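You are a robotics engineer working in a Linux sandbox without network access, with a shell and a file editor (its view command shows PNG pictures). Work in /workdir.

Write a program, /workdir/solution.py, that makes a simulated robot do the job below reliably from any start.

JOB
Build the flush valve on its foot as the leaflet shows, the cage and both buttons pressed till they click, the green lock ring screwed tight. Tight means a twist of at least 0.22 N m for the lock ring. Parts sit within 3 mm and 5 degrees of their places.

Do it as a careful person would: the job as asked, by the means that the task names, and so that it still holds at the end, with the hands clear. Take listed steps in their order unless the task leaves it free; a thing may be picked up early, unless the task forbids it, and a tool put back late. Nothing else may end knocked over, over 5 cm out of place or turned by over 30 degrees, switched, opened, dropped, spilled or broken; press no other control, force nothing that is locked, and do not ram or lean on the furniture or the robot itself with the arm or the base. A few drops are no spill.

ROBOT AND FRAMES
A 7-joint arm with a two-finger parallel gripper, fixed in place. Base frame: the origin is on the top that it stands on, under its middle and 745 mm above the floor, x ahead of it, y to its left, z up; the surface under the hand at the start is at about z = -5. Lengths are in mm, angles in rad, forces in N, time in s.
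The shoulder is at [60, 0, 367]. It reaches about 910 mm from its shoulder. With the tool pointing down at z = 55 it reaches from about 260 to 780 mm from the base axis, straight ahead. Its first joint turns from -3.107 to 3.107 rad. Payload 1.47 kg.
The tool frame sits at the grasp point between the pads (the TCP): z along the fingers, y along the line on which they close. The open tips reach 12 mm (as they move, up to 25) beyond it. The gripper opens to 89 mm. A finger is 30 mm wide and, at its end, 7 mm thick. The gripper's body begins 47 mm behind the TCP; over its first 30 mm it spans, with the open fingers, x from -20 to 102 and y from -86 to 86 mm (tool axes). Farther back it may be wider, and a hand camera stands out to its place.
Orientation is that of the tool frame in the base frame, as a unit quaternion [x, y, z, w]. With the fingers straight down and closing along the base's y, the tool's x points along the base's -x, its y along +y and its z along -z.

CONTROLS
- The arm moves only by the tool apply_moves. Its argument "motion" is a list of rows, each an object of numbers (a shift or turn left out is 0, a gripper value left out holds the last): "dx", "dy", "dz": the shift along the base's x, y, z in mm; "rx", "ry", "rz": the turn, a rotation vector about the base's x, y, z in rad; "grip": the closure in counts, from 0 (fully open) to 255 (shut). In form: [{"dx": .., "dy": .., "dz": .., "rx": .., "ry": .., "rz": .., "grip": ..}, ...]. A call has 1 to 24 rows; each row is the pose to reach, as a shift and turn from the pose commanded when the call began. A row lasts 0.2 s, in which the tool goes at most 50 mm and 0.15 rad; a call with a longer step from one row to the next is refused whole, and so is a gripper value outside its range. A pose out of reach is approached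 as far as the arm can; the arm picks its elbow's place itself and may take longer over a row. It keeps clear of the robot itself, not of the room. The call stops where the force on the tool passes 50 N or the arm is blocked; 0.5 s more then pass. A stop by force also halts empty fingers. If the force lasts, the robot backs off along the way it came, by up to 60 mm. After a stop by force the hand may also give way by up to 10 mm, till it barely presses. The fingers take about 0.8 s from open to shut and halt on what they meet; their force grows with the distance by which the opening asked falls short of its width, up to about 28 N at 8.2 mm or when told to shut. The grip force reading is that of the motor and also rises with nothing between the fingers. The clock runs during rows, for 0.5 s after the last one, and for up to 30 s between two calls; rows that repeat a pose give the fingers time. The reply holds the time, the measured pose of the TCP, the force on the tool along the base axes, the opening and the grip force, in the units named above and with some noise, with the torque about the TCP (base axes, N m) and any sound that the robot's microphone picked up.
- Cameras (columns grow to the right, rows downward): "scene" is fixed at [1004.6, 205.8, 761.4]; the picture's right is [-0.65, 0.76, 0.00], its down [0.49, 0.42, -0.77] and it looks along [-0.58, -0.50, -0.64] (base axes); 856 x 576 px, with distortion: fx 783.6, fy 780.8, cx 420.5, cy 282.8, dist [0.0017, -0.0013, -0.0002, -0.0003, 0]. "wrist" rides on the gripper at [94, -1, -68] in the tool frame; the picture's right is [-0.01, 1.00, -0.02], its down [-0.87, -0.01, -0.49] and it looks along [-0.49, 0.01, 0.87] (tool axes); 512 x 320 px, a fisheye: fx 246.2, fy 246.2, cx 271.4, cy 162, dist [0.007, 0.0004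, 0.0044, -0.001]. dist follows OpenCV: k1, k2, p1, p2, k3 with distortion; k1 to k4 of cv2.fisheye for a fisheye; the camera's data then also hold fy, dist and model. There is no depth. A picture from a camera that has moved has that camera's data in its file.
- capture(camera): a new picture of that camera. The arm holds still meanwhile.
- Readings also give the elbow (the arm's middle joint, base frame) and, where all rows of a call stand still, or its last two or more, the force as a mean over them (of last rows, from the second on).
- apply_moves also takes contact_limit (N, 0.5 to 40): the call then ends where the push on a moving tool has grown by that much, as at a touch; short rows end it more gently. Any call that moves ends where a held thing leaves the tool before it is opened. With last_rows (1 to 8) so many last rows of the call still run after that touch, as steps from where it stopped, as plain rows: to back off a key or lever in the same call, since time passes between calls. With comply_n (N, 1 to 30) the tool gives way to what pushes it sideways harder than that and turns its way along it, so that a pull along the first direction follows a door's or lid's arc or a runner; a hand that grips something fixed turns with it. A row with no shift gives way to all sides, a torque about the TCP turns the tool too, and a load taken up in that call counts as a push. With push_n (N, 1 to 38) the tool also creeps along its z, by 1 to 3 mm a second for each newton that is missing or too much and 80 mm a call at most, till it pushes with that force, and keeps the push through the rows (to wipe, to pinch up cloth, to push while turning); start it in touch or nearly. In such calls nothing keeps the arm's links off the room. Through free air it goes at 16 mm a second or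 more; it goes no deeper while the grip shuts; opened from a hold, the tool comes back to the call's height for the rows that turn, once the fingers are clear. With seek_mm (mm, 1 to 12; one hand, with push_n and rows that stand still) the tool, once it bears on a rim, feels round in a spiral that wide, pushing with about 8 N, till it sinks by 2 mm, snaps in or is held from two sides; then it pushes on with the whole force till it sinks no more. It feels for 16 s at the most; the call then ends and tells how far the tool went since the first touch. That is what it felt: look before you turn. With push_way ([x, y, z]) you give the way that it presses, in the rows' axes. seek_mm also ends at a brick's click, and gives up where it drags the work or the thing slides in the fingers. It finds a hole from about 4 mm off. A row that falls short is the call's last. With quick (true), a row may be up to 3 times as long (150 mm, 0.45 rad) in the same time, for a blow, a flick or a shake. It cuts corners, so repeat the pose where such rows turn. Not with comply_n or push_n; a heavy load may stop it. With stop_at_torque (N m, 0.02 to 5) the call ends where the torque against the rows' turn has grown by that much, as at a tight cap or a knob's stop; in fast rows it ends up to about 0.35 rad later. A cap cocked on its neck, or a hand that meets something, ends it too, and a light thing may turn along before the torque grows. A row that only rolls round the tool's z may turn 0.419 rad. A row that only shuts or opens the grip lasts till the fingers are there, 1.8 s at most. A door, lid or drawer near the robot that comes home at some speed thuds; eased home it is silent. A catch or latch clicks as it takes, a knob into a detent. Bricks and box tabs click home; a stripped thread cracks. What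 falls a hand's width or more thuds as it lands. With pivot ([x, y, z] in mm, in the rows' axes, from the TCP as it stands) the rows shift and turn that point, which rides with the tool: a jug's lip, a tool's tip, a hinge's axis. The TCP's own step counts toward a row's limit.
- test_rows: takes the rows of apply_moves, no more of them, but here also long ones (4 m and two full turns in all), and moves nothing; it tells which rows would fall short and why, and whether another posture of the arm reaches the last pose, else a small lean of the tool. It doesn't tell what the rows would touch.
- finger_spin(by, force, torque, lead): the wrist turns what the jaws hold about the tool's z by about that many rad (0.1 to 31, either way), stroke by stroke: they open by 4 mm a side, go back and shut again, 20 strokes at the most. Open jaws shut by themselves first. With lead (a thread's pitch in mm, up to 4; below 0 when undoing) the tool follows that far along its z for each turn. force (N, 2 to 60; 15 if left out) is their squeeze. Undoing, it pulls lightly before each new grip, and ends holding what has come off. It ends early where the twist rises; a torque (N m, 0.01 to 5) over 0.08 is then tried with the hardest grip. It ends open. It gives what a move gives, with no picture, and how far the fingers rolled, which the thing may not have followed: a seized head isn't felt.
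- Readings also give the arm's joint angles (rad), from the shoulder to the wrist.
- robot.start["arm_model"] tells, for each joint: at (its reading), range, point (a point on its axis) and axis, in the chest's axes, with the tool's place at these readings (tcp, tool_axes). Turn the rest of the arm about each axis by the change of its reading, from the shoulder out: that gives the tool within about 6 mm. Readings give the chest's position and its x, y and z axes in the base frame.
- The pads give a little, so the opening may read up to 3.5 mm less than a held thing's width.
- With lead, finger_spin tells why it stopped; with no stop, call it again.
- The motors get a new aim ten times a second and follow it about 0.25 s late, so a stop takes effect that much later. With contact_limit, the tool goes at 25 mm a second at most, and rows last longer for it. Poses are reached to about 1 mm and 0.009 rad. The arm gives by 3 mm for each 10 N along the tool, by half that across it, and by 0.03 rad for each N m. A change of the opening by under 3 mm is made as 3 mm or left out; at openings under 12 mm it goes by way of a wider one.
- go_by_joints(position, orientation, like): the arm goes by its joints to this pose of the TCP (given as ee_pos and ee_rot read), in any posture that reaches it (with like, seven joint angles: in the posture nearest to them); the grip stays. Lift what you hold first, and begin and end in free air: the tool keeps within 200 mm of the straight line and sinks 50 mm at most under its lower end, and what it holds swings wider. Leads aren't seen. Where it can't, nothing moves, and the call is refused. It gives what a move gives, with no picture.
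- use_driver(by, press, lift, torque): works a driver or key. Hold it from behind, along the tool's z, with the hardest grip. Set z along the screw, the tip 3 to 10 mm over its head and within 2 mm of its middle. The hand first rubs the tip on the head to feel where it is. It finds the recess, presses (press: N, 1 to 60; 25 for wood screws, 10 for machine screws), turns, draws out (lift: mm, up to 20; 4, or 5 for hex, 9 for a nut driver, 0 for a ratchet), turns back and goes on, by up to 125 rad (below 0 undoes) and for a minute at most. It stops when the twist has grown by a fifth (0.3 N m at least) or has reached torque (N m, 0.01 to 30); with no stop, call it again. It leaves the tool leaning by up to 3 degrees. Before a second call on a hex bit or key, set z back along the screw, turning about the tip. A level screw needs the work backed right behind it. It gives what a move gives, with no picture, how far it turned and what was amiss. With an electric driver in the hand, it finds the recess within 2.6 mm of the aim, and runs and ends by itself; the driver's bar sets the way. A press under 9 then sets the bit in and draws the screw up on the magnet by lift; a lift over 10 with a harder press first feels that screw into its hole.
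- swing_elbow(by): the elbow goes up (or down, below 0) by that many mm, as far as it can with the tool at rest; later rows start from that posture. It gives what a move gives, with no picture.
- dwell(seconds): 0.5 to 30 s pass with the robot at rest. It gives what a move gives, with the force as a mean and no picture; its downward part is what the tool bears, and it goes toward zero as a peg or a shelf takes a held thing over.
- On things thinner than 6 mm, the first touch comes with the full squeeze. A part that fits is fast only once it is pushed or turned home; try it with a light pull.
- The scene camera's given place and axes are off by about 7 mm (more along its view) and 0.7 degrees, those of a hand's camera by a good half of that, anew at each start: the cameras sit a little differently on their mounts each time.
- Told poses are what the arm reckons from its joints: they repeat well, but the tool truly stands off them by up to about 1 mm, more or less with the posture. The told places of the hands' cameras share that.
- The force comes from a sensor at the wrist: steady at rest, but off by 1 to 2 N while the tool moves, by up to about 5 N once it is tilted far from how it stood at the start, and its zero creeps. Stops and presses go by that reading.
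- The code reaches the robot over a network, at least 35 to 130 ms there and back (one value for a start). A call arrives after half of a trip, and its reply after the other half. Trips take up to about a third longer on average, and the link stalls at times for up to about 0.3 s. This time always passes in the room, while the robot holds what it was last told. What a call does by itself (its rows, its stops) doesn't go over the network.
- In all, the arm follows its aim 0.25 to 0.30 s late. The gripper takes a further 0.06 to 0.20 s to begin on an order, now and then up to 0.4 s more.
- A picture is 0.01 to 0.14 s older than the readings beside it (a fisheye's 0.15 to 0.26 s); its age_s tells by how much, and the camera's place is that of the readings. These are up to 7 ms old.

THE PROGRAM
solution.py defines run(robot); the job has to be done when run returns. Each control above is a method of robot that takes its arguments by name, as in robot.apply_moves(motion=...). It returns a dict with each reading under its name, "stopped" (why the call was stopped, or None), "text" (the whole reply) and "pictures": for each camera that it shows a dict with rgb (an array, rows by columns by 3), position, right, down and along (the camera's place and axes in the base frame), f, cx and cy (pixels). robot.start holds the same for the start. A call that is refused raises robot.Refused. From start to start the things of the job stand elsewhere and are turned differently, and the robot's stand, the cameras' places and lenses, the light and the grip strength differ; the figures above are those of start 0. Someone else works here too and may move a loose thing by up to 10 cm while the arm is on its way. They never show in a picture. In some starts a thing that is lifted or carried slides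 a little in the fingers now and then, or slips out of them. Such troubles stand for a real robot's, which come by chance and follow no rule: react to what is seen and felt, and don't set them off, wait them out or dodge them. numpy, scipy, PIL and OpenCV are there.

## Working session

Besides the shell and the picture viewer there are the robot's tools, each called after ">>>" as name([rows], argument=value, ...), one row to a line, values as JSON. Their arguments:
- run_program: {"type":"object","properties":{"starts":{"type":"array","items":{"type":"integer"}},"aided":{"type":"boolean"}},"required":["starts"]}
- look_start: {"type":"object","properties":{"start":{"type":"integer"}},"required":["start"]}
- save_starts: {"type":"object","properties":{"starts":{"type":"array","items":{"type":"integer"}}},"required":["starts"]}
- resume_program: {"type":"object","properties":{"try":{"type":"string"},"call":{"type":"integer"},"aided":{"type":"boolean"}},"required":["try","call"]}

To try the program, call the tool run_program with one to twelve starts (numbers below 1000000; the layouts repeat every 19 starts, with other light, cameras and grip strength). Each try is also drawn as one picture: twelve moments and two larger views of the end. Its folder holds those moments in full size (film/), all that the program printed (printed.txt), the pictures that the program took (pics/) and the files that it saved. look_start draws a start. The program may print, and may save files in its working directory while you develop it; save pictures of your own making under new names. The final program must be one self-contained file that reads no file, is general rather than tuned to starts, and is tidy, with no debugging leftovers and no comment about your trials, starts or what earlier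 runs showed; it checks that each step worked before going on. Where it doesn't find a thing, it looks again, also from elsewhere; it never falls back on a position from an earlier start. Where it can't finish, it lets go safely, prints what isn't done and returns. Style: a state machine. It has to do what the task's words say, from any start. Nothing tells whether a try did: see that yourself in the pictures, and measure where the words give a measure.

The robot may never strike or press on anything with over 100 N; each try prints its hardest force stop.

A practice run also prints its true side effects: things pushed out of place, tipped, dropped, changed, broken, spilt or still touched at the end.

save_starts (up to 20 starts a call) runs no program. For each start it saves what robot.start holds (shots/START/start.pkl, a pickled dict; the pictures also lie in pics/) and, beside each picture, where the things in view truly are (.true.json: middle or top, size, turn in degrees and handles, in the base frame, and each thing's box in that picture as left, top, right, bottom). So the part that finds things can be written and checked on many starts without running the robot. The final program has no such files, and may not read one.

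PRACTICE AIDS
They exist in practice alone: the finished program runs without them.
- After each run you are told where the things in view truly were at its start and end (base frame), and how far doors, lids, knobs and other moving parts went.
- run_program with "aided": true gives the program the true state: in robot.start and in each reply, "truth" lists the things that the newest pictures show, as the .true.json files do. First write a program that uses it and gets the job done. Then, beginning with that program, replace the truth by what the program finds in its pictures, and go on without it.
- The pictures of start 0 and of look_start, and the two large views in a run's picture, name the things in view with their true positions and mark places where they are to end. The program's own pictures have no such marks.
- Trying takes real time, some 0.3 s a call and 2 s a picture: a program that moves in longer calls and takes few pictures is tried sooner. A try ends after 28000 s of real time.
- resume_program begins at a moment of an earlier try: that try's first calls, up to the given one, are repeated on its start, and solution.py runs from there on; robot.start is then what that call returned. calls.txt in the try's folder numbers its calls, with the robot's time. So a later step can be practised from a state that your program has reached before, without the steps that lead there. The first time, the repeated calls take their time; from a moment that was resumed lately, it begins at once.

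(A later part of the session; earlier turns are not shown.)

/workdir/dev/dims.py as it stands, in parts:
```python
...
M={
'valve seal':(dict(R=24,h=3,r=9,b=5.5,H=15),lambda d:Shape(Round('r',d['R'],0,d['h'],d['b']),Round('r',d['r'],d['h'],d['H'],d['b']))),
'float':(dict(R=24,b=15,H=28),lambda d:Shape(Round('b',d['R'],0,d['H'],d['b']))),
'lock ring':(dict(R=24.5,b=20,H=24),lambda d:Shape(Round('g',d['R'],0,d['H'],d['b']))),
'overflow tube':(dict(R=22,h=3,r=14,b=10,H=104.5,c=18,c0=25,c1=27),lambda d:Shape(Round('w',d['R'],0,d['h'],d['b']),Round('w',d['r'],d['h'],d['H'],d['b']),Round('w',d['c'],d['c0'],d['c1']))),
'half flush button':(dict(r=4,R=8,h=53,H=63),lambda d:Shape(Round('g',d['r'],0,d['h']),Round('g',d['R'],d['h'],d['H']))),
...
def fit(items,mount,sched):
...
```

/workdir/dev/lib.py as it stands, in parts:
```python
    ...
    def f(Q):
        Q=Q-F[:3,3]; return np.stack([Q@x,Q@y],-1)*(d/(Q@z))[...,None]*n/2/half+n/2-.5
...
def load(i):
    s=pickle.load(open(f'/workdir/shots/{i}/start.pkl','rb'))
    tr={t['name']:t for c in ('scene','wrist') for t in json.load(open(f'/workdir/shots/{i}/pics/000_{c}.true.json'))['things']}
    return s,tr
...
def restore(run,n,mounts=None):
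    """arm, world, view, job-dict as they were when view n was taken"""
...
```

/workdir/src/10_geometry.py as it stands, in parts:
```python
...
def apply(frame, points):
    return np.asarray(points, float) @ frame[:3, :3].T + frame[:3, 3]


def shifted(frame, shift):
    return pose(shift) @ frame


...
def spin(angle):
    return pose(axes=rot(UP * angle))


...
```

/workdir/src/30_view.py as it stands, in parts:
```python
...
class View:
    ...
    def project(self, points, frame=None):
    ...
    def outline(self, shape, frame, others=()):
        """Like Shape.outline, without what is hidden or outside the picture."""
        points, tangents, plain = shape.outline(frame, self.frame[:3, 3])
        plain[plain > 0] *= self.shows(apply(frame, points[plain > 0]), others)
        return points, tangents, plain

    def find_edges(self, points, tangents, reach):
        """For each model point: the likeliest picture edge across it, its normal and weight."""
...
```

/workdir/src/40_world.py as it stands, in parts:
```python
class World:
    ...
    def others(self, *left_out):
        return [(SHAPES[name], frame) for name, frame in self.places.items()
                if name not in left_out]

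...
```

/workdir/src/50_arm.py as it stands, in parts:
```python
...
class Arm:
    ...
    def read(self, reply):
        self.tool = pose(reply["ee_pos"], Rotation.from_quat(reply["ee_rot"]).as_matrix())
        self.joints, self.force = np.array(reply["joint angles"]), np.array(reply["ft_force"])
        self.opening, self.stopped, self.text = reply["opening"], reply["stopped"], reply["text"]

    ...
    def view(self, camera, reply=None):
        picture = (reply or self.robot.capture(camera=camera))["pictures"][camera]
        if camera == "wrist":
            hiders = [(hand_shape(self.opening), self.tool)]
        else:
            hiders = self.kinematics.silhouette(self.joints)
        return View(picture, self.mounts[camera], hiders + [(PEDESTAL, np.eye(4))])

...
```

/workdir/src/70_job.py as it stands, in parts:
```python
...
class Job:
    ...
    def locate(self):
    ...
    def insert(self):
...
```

View /workdir/v/a.png

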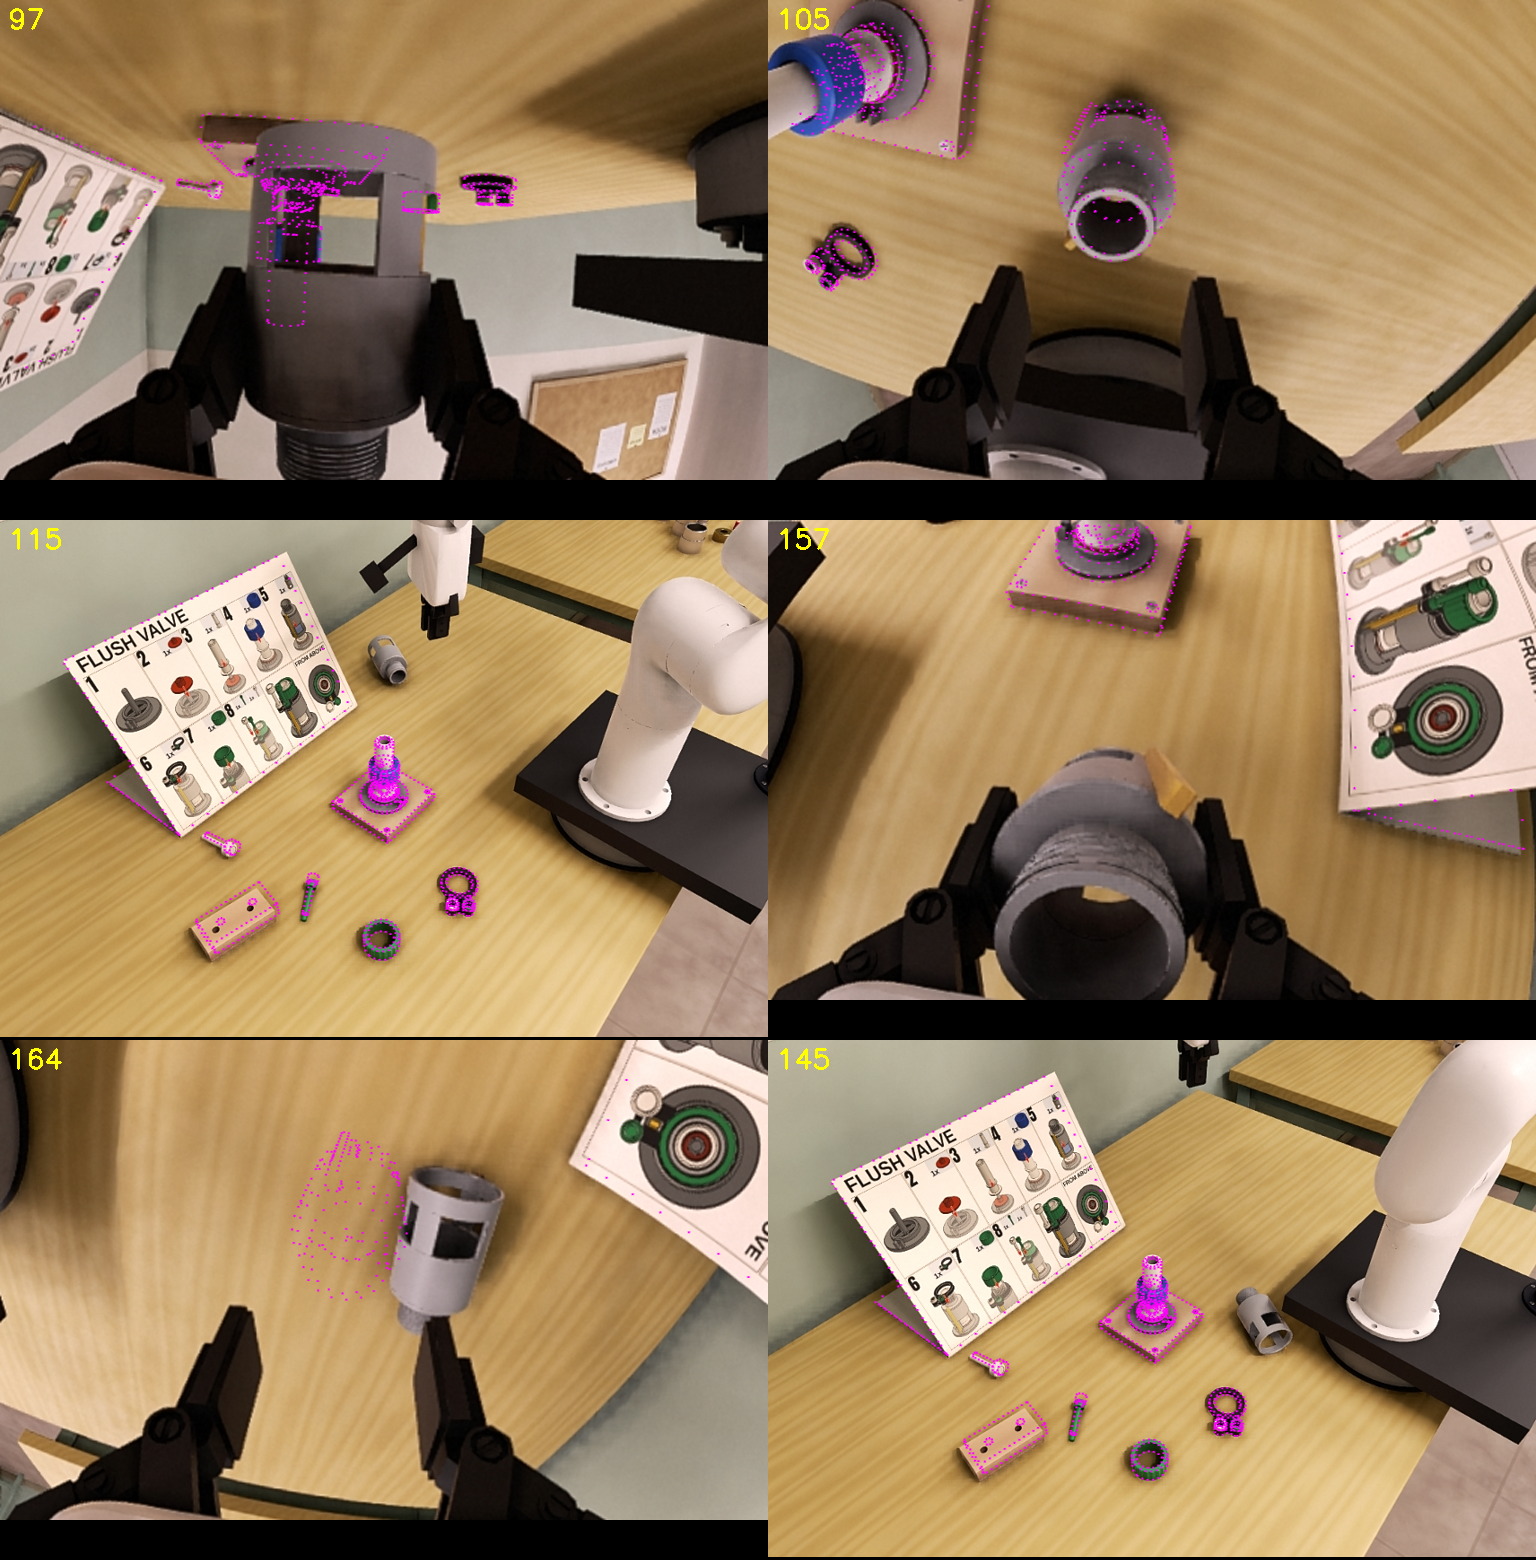

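```bash
cd /workdir && cat > dev/bundle.py <<'E'
from lib import *
def bundle(R,free,names=('foot','leaflet')):
    ns=sorted(int(f.split('/')[-1][:-4]) for f in glob.glob(f'/workdir/runs/{R}/views/*'))
    a,w,_,_=restore(R,[n for n in ns if n>20][0]); m=a.mounts['wrist']; vs=[]
    for n in ns:
        aa,ww,v,d=restore(R,n,a.mounts)
        if v.fisheye and d['job']['grip'] is None: vs.append((v,ww,n))
    f0,c0,k0=vs[0][0].focal.copy(),vs[0][0].centre.copy(),vs[0][0].dist.copy()
    P0={n:w.places[n] for n in names}
    def setx(x):
        m.error=x[:6]
        for v,_,_ in vs: v.focal=f0*(1+x[6]); v.centre=c0+x[7:9]; v.dist=k0+[x[9],0,0,0]
        return {n:shifted(P0[n],[*x[12+3*i:14+3*i],x[10]])@spin(x[14+3*i])@np.diag([1+x[11]*(n=='foot')]*3+[1]) for i,n in enumerate(names)}
    sig=np.r_[5,5,6,.012,.012,.012,[.03 if 'f' in free else 1e-6],[5 if 'c' in free else 1e-4]*2,[.03 if 'k' in free else 1e-6],5,[.03 if 's' in free else 1e-6],[20,20,.2]*len(names)]
    x=np.r_[m.error,np.zeros(len(sig)-6)]
    for reach in (6,5,4,3,2,2):
        P=setx(x); obs=[]
        for v,ww,_ in vs:
            for n in names:
                F=P[n].copy(); F[:3,:3]/=norm(F[:3,0])
                p,t,pl=v.outline(SHAPES[n],F,ww.others(n)); s=pl>0
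                if s.sum()<10: continue
                e,nr,me=v.find_edges(apply(P[n],p[s]),t[s]@P[n][:3,:3].T,reach); obs.append((v,n,p[s],e,nr,me*pl[s]))
        def res(x):
            P=setx(x); return np.concatenate([((e-v.project(apply(P[n],p)))*nr).sum(1)*wt for v,n,p,e,nr,wt in obs]+[x/sig*.3])
        r=least_squares(res,x,loss='cauchy',f_scale=.3*reach,x_scale=sig); x=r.x
    print(R,free or '-','cost %.0f'%r.cost,'mount',x[:6]*[1,1,1,57,57,57],'f%% %.2f'%(100*x[6]),'c',x[7:9],'k %.3f'%x[9],'z %.2f'%(P0['foot'][2,3]+x[10]),'scale%% %.2f'%(100*x[11]),setx(x)['foot'][:2,3])
if __name__=='__main__':
    for R in sys.argv[2:]:
        for fr in sys.argv[1].split(','): bundle(R,fr,('foot',))
E
./py bundle.py ,s,f,fs,fc,fck,fcks 014_start14
```

```text
014_start14 - cost 466 mount [ 4.34  8.1  -4.23 -0.45 -0.54 -0.18] f% 0.00 c [-0. -0.] k 0.000 z -5.87 scale% -0.00 [ 239.58 -303.9 ]
014_start14 s cost 318 mount [ 2.73  6.63 -0.38 -0.58 -0.2  -0.02] f% 0.00 c [ 0. -0.] k 0.000 z -5.34 scale% -2.30 [ 239.61 -304.  ]
014_start14 f cost 472 mount [ 2.64  9.04 -9.02 -0.15  0.03 -0.38] f% 2.41 c [ 0. -0.] k 0.000 z -6.10 scale% -0.00 [ 239.57 -303.93]
014_start14 fs cost 318 mount [ 2.69  6.65 -0.53 -0.58 -0.19 -0.02] f% 0.06 c [ 0. -0.] k 0.000 z -5.34 scale% -2.28 [ 239.61 -304.  ]
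014_start14 fc cost 472 mount [ 3.1   9.53 -9.7   0.17  1.84 -0.21] f% 2.76 c [ 8.99 -0.84] k 0.000 z -6.12 scale% -0.00 [ 239.58 -303.92]
014_start14 fck cost 480 mount [ 3.1   9.23 -7.92 -0.27  1.53 -0.23] f% 1.40 c [7.52 0.72] k 0.016 z -6.10 scale% -0.00 [ 239.58 -303.92]
014_start14 fcks cost 319 mount [ 2.76  6.67 -0.49 -0.44 -0.03 -0.02] f% 0.06 c [ 0.77 -0.6 ] k -0.000 z -5.31 scale% -2.29 [ 239.61 -304.  ]
```

```bash
cd /workdir && cat > /tmp/a.py <<'E'
from lib import *
S={}
for i in range(60):
    for n,t in load(i)[1].items(): S.setdefault(n,Counter())[tuple(t['size'])]+=1
for n in S: print(n,dict(S[n]))
E
./py /tmp/a.py; cat dev/dims.py
```

```text
valve seal {(48.0, 48.0, 15.0): 60}
overflow tube {(44.0, 44.0, 105.0): 60}
float {(48.0, 48.0, 28.0): 60}
button bracket {(54.0, 79.0, 20.0): 60}
valve cage {(58.0, 64.0, 108.0): 60}
lock ring {(50.0, 50.0, 24.0): 59}
full flush button {(22.0, 22.0, 64.0): 60}
half flush button {(16.0, 16.0, 64.0): 60}
leaflet {(420.0, 193.0, 265.0): 29}
button stand {(100.0, 48.0, 26.0): 19}
from lib import *
from scipy.optimize import least_squares
M={
'valve seal':(dict(R=24,h=3,r=9,b=5.5,H=15),lambda d:Shape(Round('r',d['R'],0,d['h'],d['b']),Round('r',d['r'],d['h'],d['H'],d['b']))),
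'float':(dict(R=24,b=15,H=28),lambda d:Shape(Round('b',d['R'],0,d['H'],d['b']))),
'lock ring':(dict(R=24.5,b=20,H=24),lambda d:Shape(Round('g',d['R'],0,d['H'],d['b']))),
'overflow tube':(dict(R=22,h=3,r=14,b=10,H=104.5,c=18,c0=25,c1=27),lambda d:Shape(Round('w',d['R'],0,d['h'],d['b']),Round('w',d['r'],d['h'],d['H'],d['b']),Round('w',d['c'],d['c0'],d['c1']))),
'half flush button':(dict(r=4,R=8,h=53,H=63),lambda d:Shape(Round('g',d['r'],0,d['h']),Round('g',d['R'],d['h'],d['H']))),
'full flush button':(dict(r=4,R=11,h=53,H=63),lambda d:Shape(Round('g',d['r'],0,d['h']),Round('g',d['R'],d['h'],d['H']))),
'button bracket':(dict(R=27,b=19.5,h=8,w=15,x=44,y=11,r=7.5,s=4.7,H=20,c=13),lambda d:Shape(Round('k',d['R'],0,d['h'],d['b']),Block('k',(24,d['x']),(-d['w'],d['w']),(0,d['h'])),*[Round('k',d['r'],z0,z1,d['s'],(d['x'],s*d['y'])) for s in (1,-1) for z0,z1 in ((0,d['c']),(d['c'],d['H']))])),
'valve cage':(dict(R0=28.5,b0=25.5,z1=12,z2=38,R=29,b=26,z3=80,r=19,nb=15,H=108,pw=7,p0=25,p1=27.5,rw=2.5,rx=35,rz=90,rz0=0.),lambda d:Shape(Round('g',d['R0'],0,d['z1'],d['b0']),Round('g',d['R'],d['z2'],d['z3'],d['b']),Round('g',d['R'],d['z3']-.5,d['z3'],d['nb']),Round('g',d['r'],d['z3'],d['H'],d['nb']),Block('y',(28,d['rx']),(-d['rw'],d['rw']),(d['rz0'],d['rz'])),*[Block('g',(d['p0'],d['p1']),(-d['pw'],d['pw']),(d['z1'],d['z2']),spin(a)) for a in circle(4)])),
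'foot':(dict(P=59,Q=63,p=17,F=40,f=23,R=25,b=20.5,s=32,r=5,H=71,sx=50,sy=54,sr=4,x0=31,x1=39,y0=3.5,y1=6.5,l=34),lambda d:Shape(Block('w',(-d['P'],d['P']),(-d['Q'],d['Q']),(0,d['p'])),Round('g',d['F'],d['p'],d['f'],d['b']),Round('g',d['R'],d['f'],d['s'],d['b']),Round('g',d['r'],d['p'],d['H']),*[Round('g',d['sr'],d['p'],d['p']+.3,0,(a*d['sx'],b*d['sy'])) for a in (1,-1) for b in (1,-1)],Block('g',(d['x0'],d['x1']),(d['y0'],d['y1']),(d['f'],d['l'])),Block('g',(d['x0'],d['x1']),(-d['y1'],-d['y0']),(d['f'],d['l'])))),
}
FIX={'valve seal':'R H','float':'R','valve cage':'b R H rz0','overflow tube':'R h c0'}
def fit(items,mount,sched):
    for reach,free in sched:
        obs=[]
        for k,it in enumerate(items):
            sh=it['mk'](it['d'])
            for v in it['views']:
                P,Tn,G=v.outline(sh,it['T']); g=G>0
                if g.sum()<5: continue
                e,n,w=v.find_edges(apply(it['T'],P[g]),Tn[g]@it['T'][:3,:3].T,reach)
                eye=apply(inv(it['T']),v.frame[:3,3]); D=[]
                for key in it['d']:
                    d=dict(it['d']); d[key]+=1e-4; P2=it['mk'](d).edges(eye)[0] if free and key not in FIX.get(it['n'],'').split() else P
                    D.append((P2-P)[g]/1e-4 if len(P2)==len(P) else 0*P[g])
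                obs.append((k,v,P[g],np.array(D),e,n,w*G[g]))
        idx=np.cumsum([9]+[6+len(it['d']) for it in items])
        def res(x):
            r=[]
            for k,v,P,D,e,n,w in obs:
                y=x[idx[k]:idx[k+1]]; Q=apply(items[k]['T']@twist(y[:6]*np.r_[1,1,1,1,1,items[k]['n'] in ('foot','valve cage','button bracket')]),P+np.tensordot(y[6:],D,1))
                r.append((((v.project(Q,v.told@twist(mount.error+x[:6]))-v.centre)*(1+x[6])+v.centre+x[7:9]*.3-e)*n).sum(1)*w)
            return np.concatenate(r)
        x=np.zeros(idx[-1]); 
        for _ in range(3):
            r=res(x); J=np.array([(res(x+1e-4*e)-r)/1e-4 for e in np.eye(len(x))]).T; W=1/(1+(r/(reach*.25))**2)
            x-=np.linalg.solve(J.T@(J*W[:,None])+np.eye(len(x))*3,J.T@(W*r)+3*x)
        mount.error=mount.error+x[:6]; mount.g+=x[6:9]*[100,.3,.3]
        for it in items:
            for v in it['views']: v.focal=v.focal*(1+x[6]); v.centre=v.centre+x[7:9]*.3
        for k,it in enumerate(items):
            y=x[idx[k]:idx[k+1]]; it['T']=it['T']@twist(y[:6]*np.r_[1,1,1,1,1,items[k]['n'] in ('foot','valve cage','button bracket')])
            for key,dv in zip(it['d'],y[6:]): it['d'][key]+=dv
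    print(mount.g,'mount',mount.error[:3],np.degrees(mount.error[3:]),'med',np.median(abs(r[r!=0])))
    for it in items: print(it['n'],it['T'][:3,3],it['T'][:3,2]*57.3,np.degrees(heading(it['T'][:3,0])).round(1),{k:round(float(v),1) for k,v in it['d'].items()})
if __name__=='__main__':
  ims=[]
  for run in (15,16,14,6):
    S=pickle.load(open(f'../runs/003_start{run}/shots.pkl','rb')); mount=Mount(); items=[]
    mount.g=np.zeros(3)
    if run==15: mount.error=np.r_[-1.5,4.5,-6.8,0,.006,.004]
    if run==14: mount.error=np.r_[1.8,6.9,-1.7,-.01,0,0]
    for n in sorted({s['tag'] for s in S}):
        d,mk=M[n]; sh=mk(d)
        if n=='foot': T=pose([376,-278,-3])@spin(np.radians(93.5))
        else:
            t=[t for t in S[0]['truth'] if t['name']==n][0]; y=np.radians(t['yaw'])
            R=(spin(y+np.pi/2) if 'bracket' in n else spin(y))[:3,:3]
            if t['tilt']>45:
                best=[]
                for yy in circle(72):
                  for roll in ((-.6,.6) if 'cage' in n else (0,)):
                    R=rot(UP*yy)@rot([0,np.radians(t['tilt']),0])@rot(UP*roll); T=pose(t['centre']-R@sh.middle,R); sc=0
                    for s in [s for s in S if s['tag']==n][:10:3]:
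                        v=View(s['pic'],mount); P,Tn,g=v.outline(sh,T); g=g>0; sc+=v.find_edges(apply(T,P[g]),Tn[g]@R.T,6)[2].mean()
                    best.append((sc,yy,roll,R))
                sc,yy,roll,R=max(best,key=lambda b:b[0]); print(n,t['yaw'],np.degrees(yy),roll)
            if 'bracket' in n: R=spin(y-np.pi/2)[:3,:3]
            T=pose(t['centre']-R@sh.middle,R)
        items.append(dict(n=n,d=dict(d),mk=mk,T=T,views=[View(s['pic'],mount) for s in S if s['tag']==n and s['pic']['model']=='fisheye']))
    fit(items,mount,[(14,0),(10,0),(8,0),(6,0),(6,0),(4,0),(4,1),(3,1),(3,1),(3,1),(2,1),(2,1),(2,1)][4*(run in(14,15)):])
    for it in items:
        for j in ((1,7,8) if it['n'] in('foot','valve cage') else (3,)): ims.append(overlay(it['views'][j],it['mk'](it['d']),it['T'],400))
  sheet(ims[:12],4,'../v/a.png')
```

```bash
cd /workdir && cat > solution.py <<'E'
import sys; sys.path.insert(0,'/workdir/dev')
import harness,lib
def hook(job,st):
    job.locate=lambda: None
    job.locate.__name__='locate'
    job.run(); job.arm.view('scene')
def run(robot): harness.run(robot,None,hook)
E
```

```text
(no output)
```

>>> run_program(starts=[15,5,7,22], aided=true)

```text
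start 15: the program crashed; ended at 0 s after 0 calls; force stops 0; side effects: none; picture: runs/015_start15/film.png
truly, at the start (base frame, mm): valve seal middle [729.0, -462.0, 4.0], turned -116.0 degrees; overflow tube middle [658.0, -215.0, 49.0], turned 34.0 degrees; float middle [598.0, -229.0, 11.0], turned 161.0 degrees; button bracket middle [477.0, -108.0, 7.0], turned 171.0 degrees; valve cage middle [163.0, -265.0, 24.0], turned 176.0 degrees; lock ring middle [22.0, -281.0, 9.0], turned -6.0 degrees; full flush button middle [644.0, -425.0, 5.0], turned -31.0 degrees; half flush button middle [716.0, -382.0, 3.0], turned 86.0 degrees
truly, at the end (base frame, mm): valve seal middle [729.0, -462.0, 4.0], turned -116.0 degrees; overflow tube middle [658.0, -215.0, 49.0], turned 34.0 degrees; float middle [598.0, -229.0, 11.0], turned 161.0 degrees; button bracket middle [477.0, -108.0, 7.0], turned 171.0 degrees; valve cage middle [163.0, -265.0, 24.0], turned 176.0 degrees; lock ring middle [22.0, -281.0, 9.0], turned -6.0 degrees; full flush button middle [644.0, -425.0, 5.0], turned -31.0 degrees; half flush button middle [716.0, -382.0, 3.0], turned 86.0 degrees
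Traceback (most recent call last):
  File "/workdir/dev/harness.py", line 37, in run
    if hook: hook(job,st)
             ~~~~^^^^^^^^
  File "solution.py", line 6, in hook
    job.run(); job.arm.view('scene')
    ~~~~~~~^^
  File "/workdir/src/70_job.py", line 27, in run
    log("==", state.__name__, self.to_do[:1], self)  #DBG
    ~~~^^^^^^^^^^^^^^^^^^^^^^^^^^^^^^^^^^^^^^^^^^^^
  File "/workdir/dev/harness.py", line 23, in lg
    pickle.dump(dict(state(),state=a[1]),open(f'snap/{tap.n}.pkl','wb')); a=(*a[:-1],'call',tap.n,'cpu',round(time.process_time()))
    ~~~~~~~~~~~^^^^^^^^^^^^^^^^^^^^^^^^^^^^^^^^^^^^^^^^^^^^^^^^^^^^^^^^^
AttributeError: Can't get local object 'hook.<locals>.<lambda>'

During handling of the above exception, another exception occurred:

Traceback (most recent call last):
  File "solution.py", line 7, in run
    def run(robot): harness.run(robot,None,hook)
                    ~~~~~~~~~~~^^^^^^^^^^^^^^^^^
  File "/workdir/dev/harness.py", line 41, in run
    finally: pickle.dump(state(),open('end.pkl','wb'))
             ~~~~~~~~~~~^^^^^^^^^^^^^^^^^^^^^^^^^^^^^^
AttributeError: Can't get local object 'hook.<locals>.<lambda>'

start 5: the program crashed; ended at 0 s after 0 calls; force stops 0; side effects: none; picture: runs/015_start5/film.png
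truly, at the start (base frame, mm): valve seal middle [387.0, -176.0, 3.0], turned 75.0 degrees; overflow tube middle [215.0, 97.0, 48.0], turned -161.0 degrees; float middle [509.0, 61.0, 9.0], turned 171.0 degrees; button bracket middle [690.0, 15.0, 5.0], turned -127.0 degrees; valve cage middle [761.0, -121.0, 22.0], turned 129.0 degrees; lock ring middle [603.0, -253.0, 7.0], turned 0.0 degrees; full flush button middle [508.0, 256.0, 3.0], turned -26.0 degrees; half flush button middle [526.0, -11.0, 1.0], turned 143.0 degrees
truly, at the end (base frame, mm): valve seal middle [387.0, -176.0, 3.0], turned 75.0 degrees; overflow tube middle [215.0, 97.0, 48.0], turned -161.0 degrees; float middle [509.0, 61.0, 9.0], turned 171.0 degrees; button bracket middle [690.0, 15.0, 5.0], turned -127.0 degrees; valve cage middle [761.0, -121.0, 22.0], turned 129.0 degrees; lock ring middle [603.0, -253.0, 7.0], turned 0.0 degrees; full flush button middle [508.0, 256.0, 3.0], turned -26.0 degrees; half flush button middle [526.0, -11.0, 1.0], turned 143.0 degrees
Traceback (most recent call last):
  File "/workdir/dev/harness.py", line 37, in run
    if hook: hook(job,st)
             ~~~~^^^^^^^^
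  File "solution.py", line 6, in hook
    job.run(); job.arm.view('scene')
    ~~~~~~~^^
  File "/workdir/src/70_job.py", line 27, in run
    log("==", state.__name__, self.to_do[:1], self)  #DBG
    ~~~^^^^^^^^^^^^^^^^^^^^^^^^^^^^^^^^^^^^^^^^^^^^
  File "/workdir/dev/harness.py", line 23, in lg
    pickle.dump(dict(state(),state=a[1]),open(f'snap/{tap.n}.pkl','wb')); a=(*a[:-1],'call',tap.n,'cpu',round(time.process_time()))
    ~~~~~~~~~~~^^^^^^^^^^^^^^^^^^^^^^^^^^^^^^^^^^^^^^^^^^^^^^^^^^^^^^^^^
AttributeError: Can't get local object 'hook.<locals>.<lambda>'

During handling of the above exception, another exception occurred:

Traceback (most recent call last):
  File "solution.py", line 7, in run
    def run(robot): harness.run(robot,None,hook)
                    ~~~~~~~~~~~^^^^^^^^^^^^^^^^^
  File "/workdir/dev/harness.py", line 41, in run
    finally: pickle.dump(state(),open('end.pkl','wb'))
             ~~~~~~~~~~~^^^^^^^^^^^^^^^^^^^^^^^^^^^^^^
AttributeError: Can't get local object 'hook.<locals>.<lambda>'

start 7: the program crashed; ended at 0 s after 0 calls; force stops 0; side effects: none; picture: runs/015_start7/film.png
truly, at the start (base frame, mm): valve seal middle [545.0, 228.0, 6.0], turned -79.0 degrees; overflow tube middle [692.0, 106.0, 51.0], turned 36.0 degrees; float middle [616.0, 293.0, 12.0], turned 37.0 degrees; button bracket middle [468.0, -50.0, 8.0], turned -146.0 degrees; valve cage middle [425.0, 145.0, 25.0], turned 137.0 degrees; lock ring middle [268.0, -53.0, 10.0], turned -108.0 degrees; full flush button middle [599.0, 128.0, 6.0], turned 161.0 degrees; half flush button middle [735.0, 275.0, 4.0], turned -27.0 degrees
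truly, at the end (base frame, mm): valve seal middle [545.0, 228.0, 6.0], turned -79.0 degrees; overflow tube middle [692.0, 106.0, 51.0], turned 36.0 degrees; float middle [616.0, 293.0, 12.0], turned 37.0 degrees; button bracket middle [468.0, -50.0, 8.0], turned -146.0 degrees; valve cage middle [425.0, 145.0, 25.0], turned 137.0 degrees; lock ring middle [268.0, -53.0, 10.0], turned -108.0 degrees; full flush button middle [599.0, 128.0, 6.0], turned 161.0 degrees; half flush button middle [735.0, 275.0, 4.0], turned -27.0 degrees
Traceback (most recent call last):
  File "/workdir/dev/harness.py", line 37, in run
    if hook: hook(job,st)
             ~~~~^^^^^^^^
  File "solution.py", line 6, in hook
    job.run(); job.arm.view('scene')
    ~~~~~~~^^
  File "/workdir/src/70_job.py", line 27, in run
    log("==", state.__name__, self.to_do[:1], self)  #DBG
    ~~~^^^^^^^^^^^^^^^^^^^^^^^^^^^^^^^^^^^^^^^^^^^^
  File "/workdir/dev/harness.py", line 23, in lg
    pickle.dump(dict(state(),state=a[1]),open(f'snap/{tap.n}.pkl','wb')); a=(*a[:-1],'call',tap.n,'cpu',round(time.process_time()))
    ~~~~~~~~~~~^^^^^^^^^^^^^^^^^^^^^^^^^^^^^^^^^^^^^^^^^^^^^^^^^^^^^^^^^
AttributeError: Can't get local object 'hook.<locals>.<lambda>'

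During handling of the above exception, another exception occurred:

Traceback (most recent call last):
  File "solution.py", line 7, in run
    def run(robot): harness.run(robot,None,hook)
                    ~~~~~~~~~~~^^^^^^^^^^^^^^^^^
  File "/workdir/dev/harness.py", line 41, in run
    finally: pickle.dump(state(),open('end.pkl','wb'))
             ~~~~~~~~~~~^^^^^^^^^^^^^^^^^^^^^^^^^^^^^^
AttributeError: Can't get local object 'hook.<locals>.<lambda>'

start 22: the program crashed; ended at 0 s after 0 calls; force stops 0; side effects: none; picture: runs/015_start22/film.png
truly, at the start (base frame, mm): valve seal middle [506.0, 504.0, 4.0], turned 145.0 degrees; overflow tube middle [110.0, 311.0, 49.0], turned 65.0 degrees; float middle [294.0, 388.0, 10.0], turned -148.0 degrees; button bracket middle [408.0, 329.0, 6.0], turned -134.0 degrees; valve cage middle [213.0, 108.0, 23.0], turned 8.0 degrees; lock ring middle [403.0, 154.0, 8.0], turned 51.0 degrees; full flush button middle [66.0, 447.0, 4.0], turned 35.0 degrees; half flush button middle [189.0, 414.0, 3.0], turned -74.0 degrees; button stand middle [311.0, 604.0, 9.0], turned -37.0 degrees
truly, at the end (base frame, mm): valve seal middle [506.0, 504.0, 4.0], turned 145.0 degrees; overflow tube middle [110.0, 311.0, 49.0], turned 65.0 degrees; float middle [294.0, 388.0, 10.0], turned -148.0 degrees; button bracket middle [408.0, 329.0, 6.0], turned -134.0 degrees; valve cage middle [213.0, 108.0, 23.0], turned 8.0 degrees; lock ring middle [403.0, 154.0, 8.0], turned 51.0 degrees; full flush button middle [66.0, 447.0, 4.0], turned 35.0 degrees; half flush button middle [189.0, 414.0, 3.0], turned -74.0 degrees; button stand middle [311.0, 604.0, 9.0], turned -37.0 degrees
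Traceback (most recent call last):
  File "/workdir/dev/harness.py", line 37, in run
    if hook: hook(job,st)
             ~~~~^^^^^^^^
  File "solution.py", line 6, in hook
    job.run(); job.arm.view('scene')
    ~~~~~~~^^
  File "/workdir/src/70_job.py", line 27, in run
    log("==", state.__name__, self.to_do[:1], self)  #DBG
    ~~~^^^^^^^^^^^^^^^^^^^^^^^^^^^^^^^^^^^^^^^^^^^^
  File "/workdir/dev/harness.py", line 23, in lg
    pickle.dump(dict(state(),state=a[1]),open(f'snap/{tap.n}.pkl','wb')); a=(*a[:-1],'call',tap.n,'cpu',round(time.process_time()))
    ~~~~~~~~~~~^^^^^^^^^^^^^^^^^^^^^^^^^^^^^^^^^^^^^^^^^^^^^^^^^^^^^^^^^
AttributeError: Can't get local object 'hook.<locals>.<lambda>'

During handling of the above exception, another exception occurred:

Traceback (most recent call last):
  File "solution.py", line 7, in run
    def run(robot): harness.run(robot,None,hook)
                    ~~~~~~~~~~~^^^^^^^^^^^^^^^^^
  File "/workdir/dev/harness.py", line 41, in run
    finally: pickle.dump(state(),open('end.pkl','wb'))
             ~~~~~~~~~~~^^^^^^^^^^^^^^^^^^^^^^^^^^^^^^
AttributeError: Can't get local object 'hook.<locals>.<lambda>'
```

```bash
cd /workdir && for r in runs/015*; do ./lg $(basename $r); done; cat > /tmp/a.py <<'E'
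import dims,re
from lib import *
src=open('dims.py').read().split("if __name__")[0].replace("np.eye(len(x))*3,J.T@(W*r)+3*x","np.diag(np.r_[[.1]*6,1e9,1e6,1e6,[.1]*(len(x)-9)]),J.T@(W*r)")
exec(src)
for R in ['014_start14']+[r.split('/')[-1] for r in glob.glob('../runs/015*')]:
    ns=sorted(int(f.split('/')[-1][:-4]) for f in glob.glob(f'/workdir/runs/{R}/views/*'))
    last=[n for n in ns if n>3 and not restore(R,n)[2].fisheye][0]
    a,w,_,d=restore(R,last); m=a.mounts['wrist']; m.g=np.zeros(3)
    vs=[restore(R,n,a.mounts)[2] for n in ns if 0<n<last]
    print(R,'true table',np.mean([t['centre'][2]-t['size'][2]/2 for n,t in d['truth'].items() if t['tilt']==0]),'touch',w.table)
    fit([dict(n='foot',d=dict(M['foot'][0],p=18,f=23.5),mk=M['foot'][1],T=w.places['foot'],views=vs)],m,[(5,1),(4,1),(3,1),(3,1),(2,1),(2,1),(2,1)])
E
./py /tmp/a.py
```

```text
Traceback (most recent call last):
  File "/workdir/dev/harness.py", line 37, in run
    if hook: hook(job,st)
             ~~~~^^^^^^^^
  File "solution.py", line 6, in hook
    job.run(); job.arm.view('scene')
    ~~~~~~~^^
  File "/workdir/src/70_job.py", line 27, in run
    log("==", state.__name__, self.to_do[:1], self)  #DBG
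    ~~~^^^^^^^^^^^^^^^^^^^^^^^^^^^^^^^^^^^^^^^^^^^^
  File "/workdir/dev/harness.py", line 23, in lg
    pickle.dump(dict(state(),state=a[1]),open(f'snap/{tap.n}.pkl','wb')); a=(*a[:-1],'call',tap.n,'cpu',round(time.process_time()))
    ~~~~~~~~~~~^^^^^^^^^^^^^^^^^^^^^^^^^^^^^^^^^^^^^^^^^^^^^^^^^^^^^^^^^
AttributeError: Can't get local object 'hook.<locals>.<lambda>'

Traceback (most recent call last):
  File "/workdir/dev/harness.py", line 37, in run
    if hook: hook(job,st)
             ~~~~^^^^^^^^
  File "solution.py", line 6, in hook
    job.run(); job.arm.view('scene')
    ~~~~~~~^^
  File "/workdir/src/70_job.py", line 27, in run
    log("==", state.__name__, self.to_do[:1], self)  #DBG
    ~~~^^^^^^^^^^^^^^^^^^^^^^^^^^^^^^^^^^^^^^^^^^^^
  File "/workdir/dev/harness.py", line 23, in lg
    pickle.dump(dict(state(),state=a[1]),open(f'snap/{tap.n}.pkl','wb')); a=(*a[:-1],'call',tap.n,'cpu',round(time.process_time()))
    ~~~~~~~~~~~^^^^^^^^^^^^^^^^^^^^^^^^^^^^^^^^^^^^^^^^^^^^^^^^^^^^^^^^^
AttributeError: Can't get local object 'hook.<locals>.<lambda>'

Traceback (most recent call last):
  File "/workdir/dev/harness.py", line 37, in run
    if hook: hook(job,st)
             ~~~~^^^^^^^^
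  File "solution.py", line 6, in hook
    job.run(); job.arm.view('scene')
    ~~~~~~~^^
  File "/workdir/src/70_job.py", line 27, in run
    log("==", state.__name__, self.to_do[:1], self)  #DBG
    ~~~^^^^^^^^^^^^^^^^^^^^^^^^^^^^^^^^^^^^^^^^^^^^
  File "/workdir/dev/harness.py", line 23, in lg
    pickle.dump(dict(state(),state=a[1]),open(f'snap/{tap.n}.pkl','wb')); a=(*a[:-1],'call',tap.n,'cpu',round(time.process_time()))
    ~~~~~~~~~~~^^^^^^^^^^^^^^^^^^^^^^^^^^^^^^^^^^^^^^^^^^^^^^^^^^^^^^^^^
AttributeError: Can't get local object 'hook.<locals>.<lambda>'

Traceback (most recent call last):
  File "/workdir/dev/harness.py", line 37, in run
    if hook: hook(job,st)
             ~~~~^^^^^^^^
  File "solution.py", line 6, in hook
    job.run(); job.arm.view('scene')
    ~~~~~~~^^
  File "/workdir/src/70_job.py", line 27, in run
    log("==", state.__name__, self.to_do[:1], self)  #DBG
    ~~~^^^^^^^^^^^^^^^^^^^^^^^^^^^^^^^^^^^^^^^^^^^^
  File "/workdir/dev/harness.py", line 23, in lg
    pickle.dump(dict(state(),state=a[1]),open(f'snap/{tap.n}.pkl','wb')); a=(*a[:-1],'call',tap.n,'cpu',round(time.process_time()))
    ~~~~~~~~~~~^^^^^^^^^^^^^^^^^^^^^^^^^^^^^^^^^^^^^^^^^^^^^^^^^^^^^^^^^
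AttributeError: Can't get local object 'hook.<locals>.<lambda>'

014_start14 true table -4.785714285714286 touch -5.500000001670707
[-0. -0. -0.] mount [ 2.2   6.67 -0.42] [-0.54  0.11 -0.51] med 0.17443709585257786
foot [ 239.64 -303.99   -7.14] [-0.07 -0.09 57.3 ] 92.9 {'P': 57.6, 'Q': 61.5, 'p': 19.3, 'F': 38.3, 'f': 26.1, 'R': 24.0, 'b': 20.2, 's': 33.4, 'r': 5.1, 'H': 71.6, 'sx': 49.4, 'sy': 53.2, 'sr': 3.7, 'x0': 30.2, 'x1': 38.1, 'y0': 3.5, 'y1': 6.5, 'l': 35.5}Traceback (most recent call last):
  File "/tmp/a.py", line 7, in <module>
    last=[n for n in ns if n>3 and not restore(R,n)[2].fisheye][0]
         ~~~~~~~~~~~~~~~~~~~~~~~~~~~~~~~~~~~~~~~~~~~~~~~~~~~~~~^^^
IndexError: list index out of range
```

```bash
cd /workdir && wc -l src/*.py && cat solution.py && cat dev/sol_dev.py && cat dev/harness.py
```

```text
   90 src/10_geometry.py
  112 src/20_shapes.py
   72 src/25_parts.py
  115 src/27_body.py
  177 src/30_view.py
  136 src/35_fit.py
  194 src/40_world.py
   88 src/50_arm.py
  200 src/60_plan.py
  269 src/70_job.py
 1453 total
import sys; sys.path.insert(0,'/workdir/dev')
import harness,lib
def hook(job,st):
    job.locate=lambda: None
    job.locate.__name__='locate'
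    job.run(); job.arm.view('scene')
def run(robot): harness.run(robot,None,hook)
import sys; sys.path.insert(0,'/workdir/dev')
from harness import run
"""dev harness: logging, saved views, snapshots for resume"""
import lib,pickle,os,re,time,traceback
from lib import *
class Tap:
    def __init__(s,r): s.r=r; s.start=r.start; s.Refused=r.Refused; s.n=0; s.truth={}
    def __getattr__(s,k):
        def f(**kw):
            r=getattr(s.r,k)(**kw); s.n+=1
            for t in r.get('truth') or []: s.truth[t['name']]=t
            if k not in('capture',):
                extra=[l for l in r['text'].split('\n') if not re.match(r'(clock|ee_pos|ee_rot|ft_force|ft_torque|opening|gripper_force|joint angles|elbow|chest|joints allow)',l)]
                extra=' / '.join(extra).replace("the force on the tool changed by as much as was asked; the commanded pose now lies on the row's line, as far along as the tool got",'TOUCH')
                a={x:y for x,y in kw.items() if x not in('motion','position','orientation','like')}
                if 'motion' in kw: a['n']=len(kw['motion']); a.update({x:y for x,y in kw['motion'][-1].items() if x=='grip'})
                lib.log('   #',s.n,k[:5],a,r.get('clock'),r.get('ee_pos'),'F',r.get('ft_force'),'o',r.get('opening'),extra)
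            return r
        return f
def run(robot,resume=None,hook=None):
    lib._logf=open('log.txt','w'); tap=Tap(robot); job=Job(tap); olog=lib.log; os.makedirs('snap',exist_ok=True); os.makedirs('views',exist_ok=True)
    def state(): return dict(job={k:(tuple(v) if k=='grasp' and v else v) for k,v in vars(job).items() if k not in('arm','world','planner')},world={k:v for k,v in vars(job.world).items() if k!='overview'},mounts={k:m.error for k,m in job.arm.mounts.items()},failures=job.planner.failures,arm={k:v for k,v in vars(job.arm).items() if k not in('robot','kinematics','mounts')})
    def lg(*a):
        if a[0]=='==':
            pickle.dump(dict(state(),state=a[1]),open(f'snap/{tap.n}.pkl','wb')); a=(*a[:-1],'call',tap.n,'cpu',round(time.process_time()))
        olog(*a)
    lib.log=lg
    oinit=View.__init__; cnt=[0]
    def vinit(s,picture,mount,hiders=()):
        oinit(s,picture,mount,hiders); pickle.dump(dict(state(),pic=picture,truth=dict(tap.truth)),open(f'views/{tap.n}.pkl','wb')); olog('   view',tap.n,'wrist' if s.fisheye else 'scene')
    View.__init__=vinit
    st=None
    if resume:
        d=pickle.load(open(resume,'rb')); vars(job).update(d['job']); vars(job.world).update(d['world']); job.planner.failures=d['failures']
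        if job.grasp: job.grasp=Grasp(*job.grasp)
        for k,e in d['mounts'].items(): job.arm.mounts[k].error=e
        tap.n=int(os.path.basename(resume)[:-4]); job.world.overview=job.arm.view('scene'); st=getattr(job,d['state'])
    try:
        if hook: hook(job,st)
        elif st: job.find_foot=st; job.run()
        else: job.run()
    except Exception: olog(traceback.format_exc()); raise
    finally: pickle.dump(state(),open('end.pkl','wb'))
def start_for_resume(robot,i):
    """robot.start after a resume may lack the arm model or readings"""
    s=dict(robot.dwell(seconds=.5)); s['arm_model']=pickle.load(open(f'/workdir/shots/{i%19}/start.pkl','rb'))['arm_model']; robot.start=s
```

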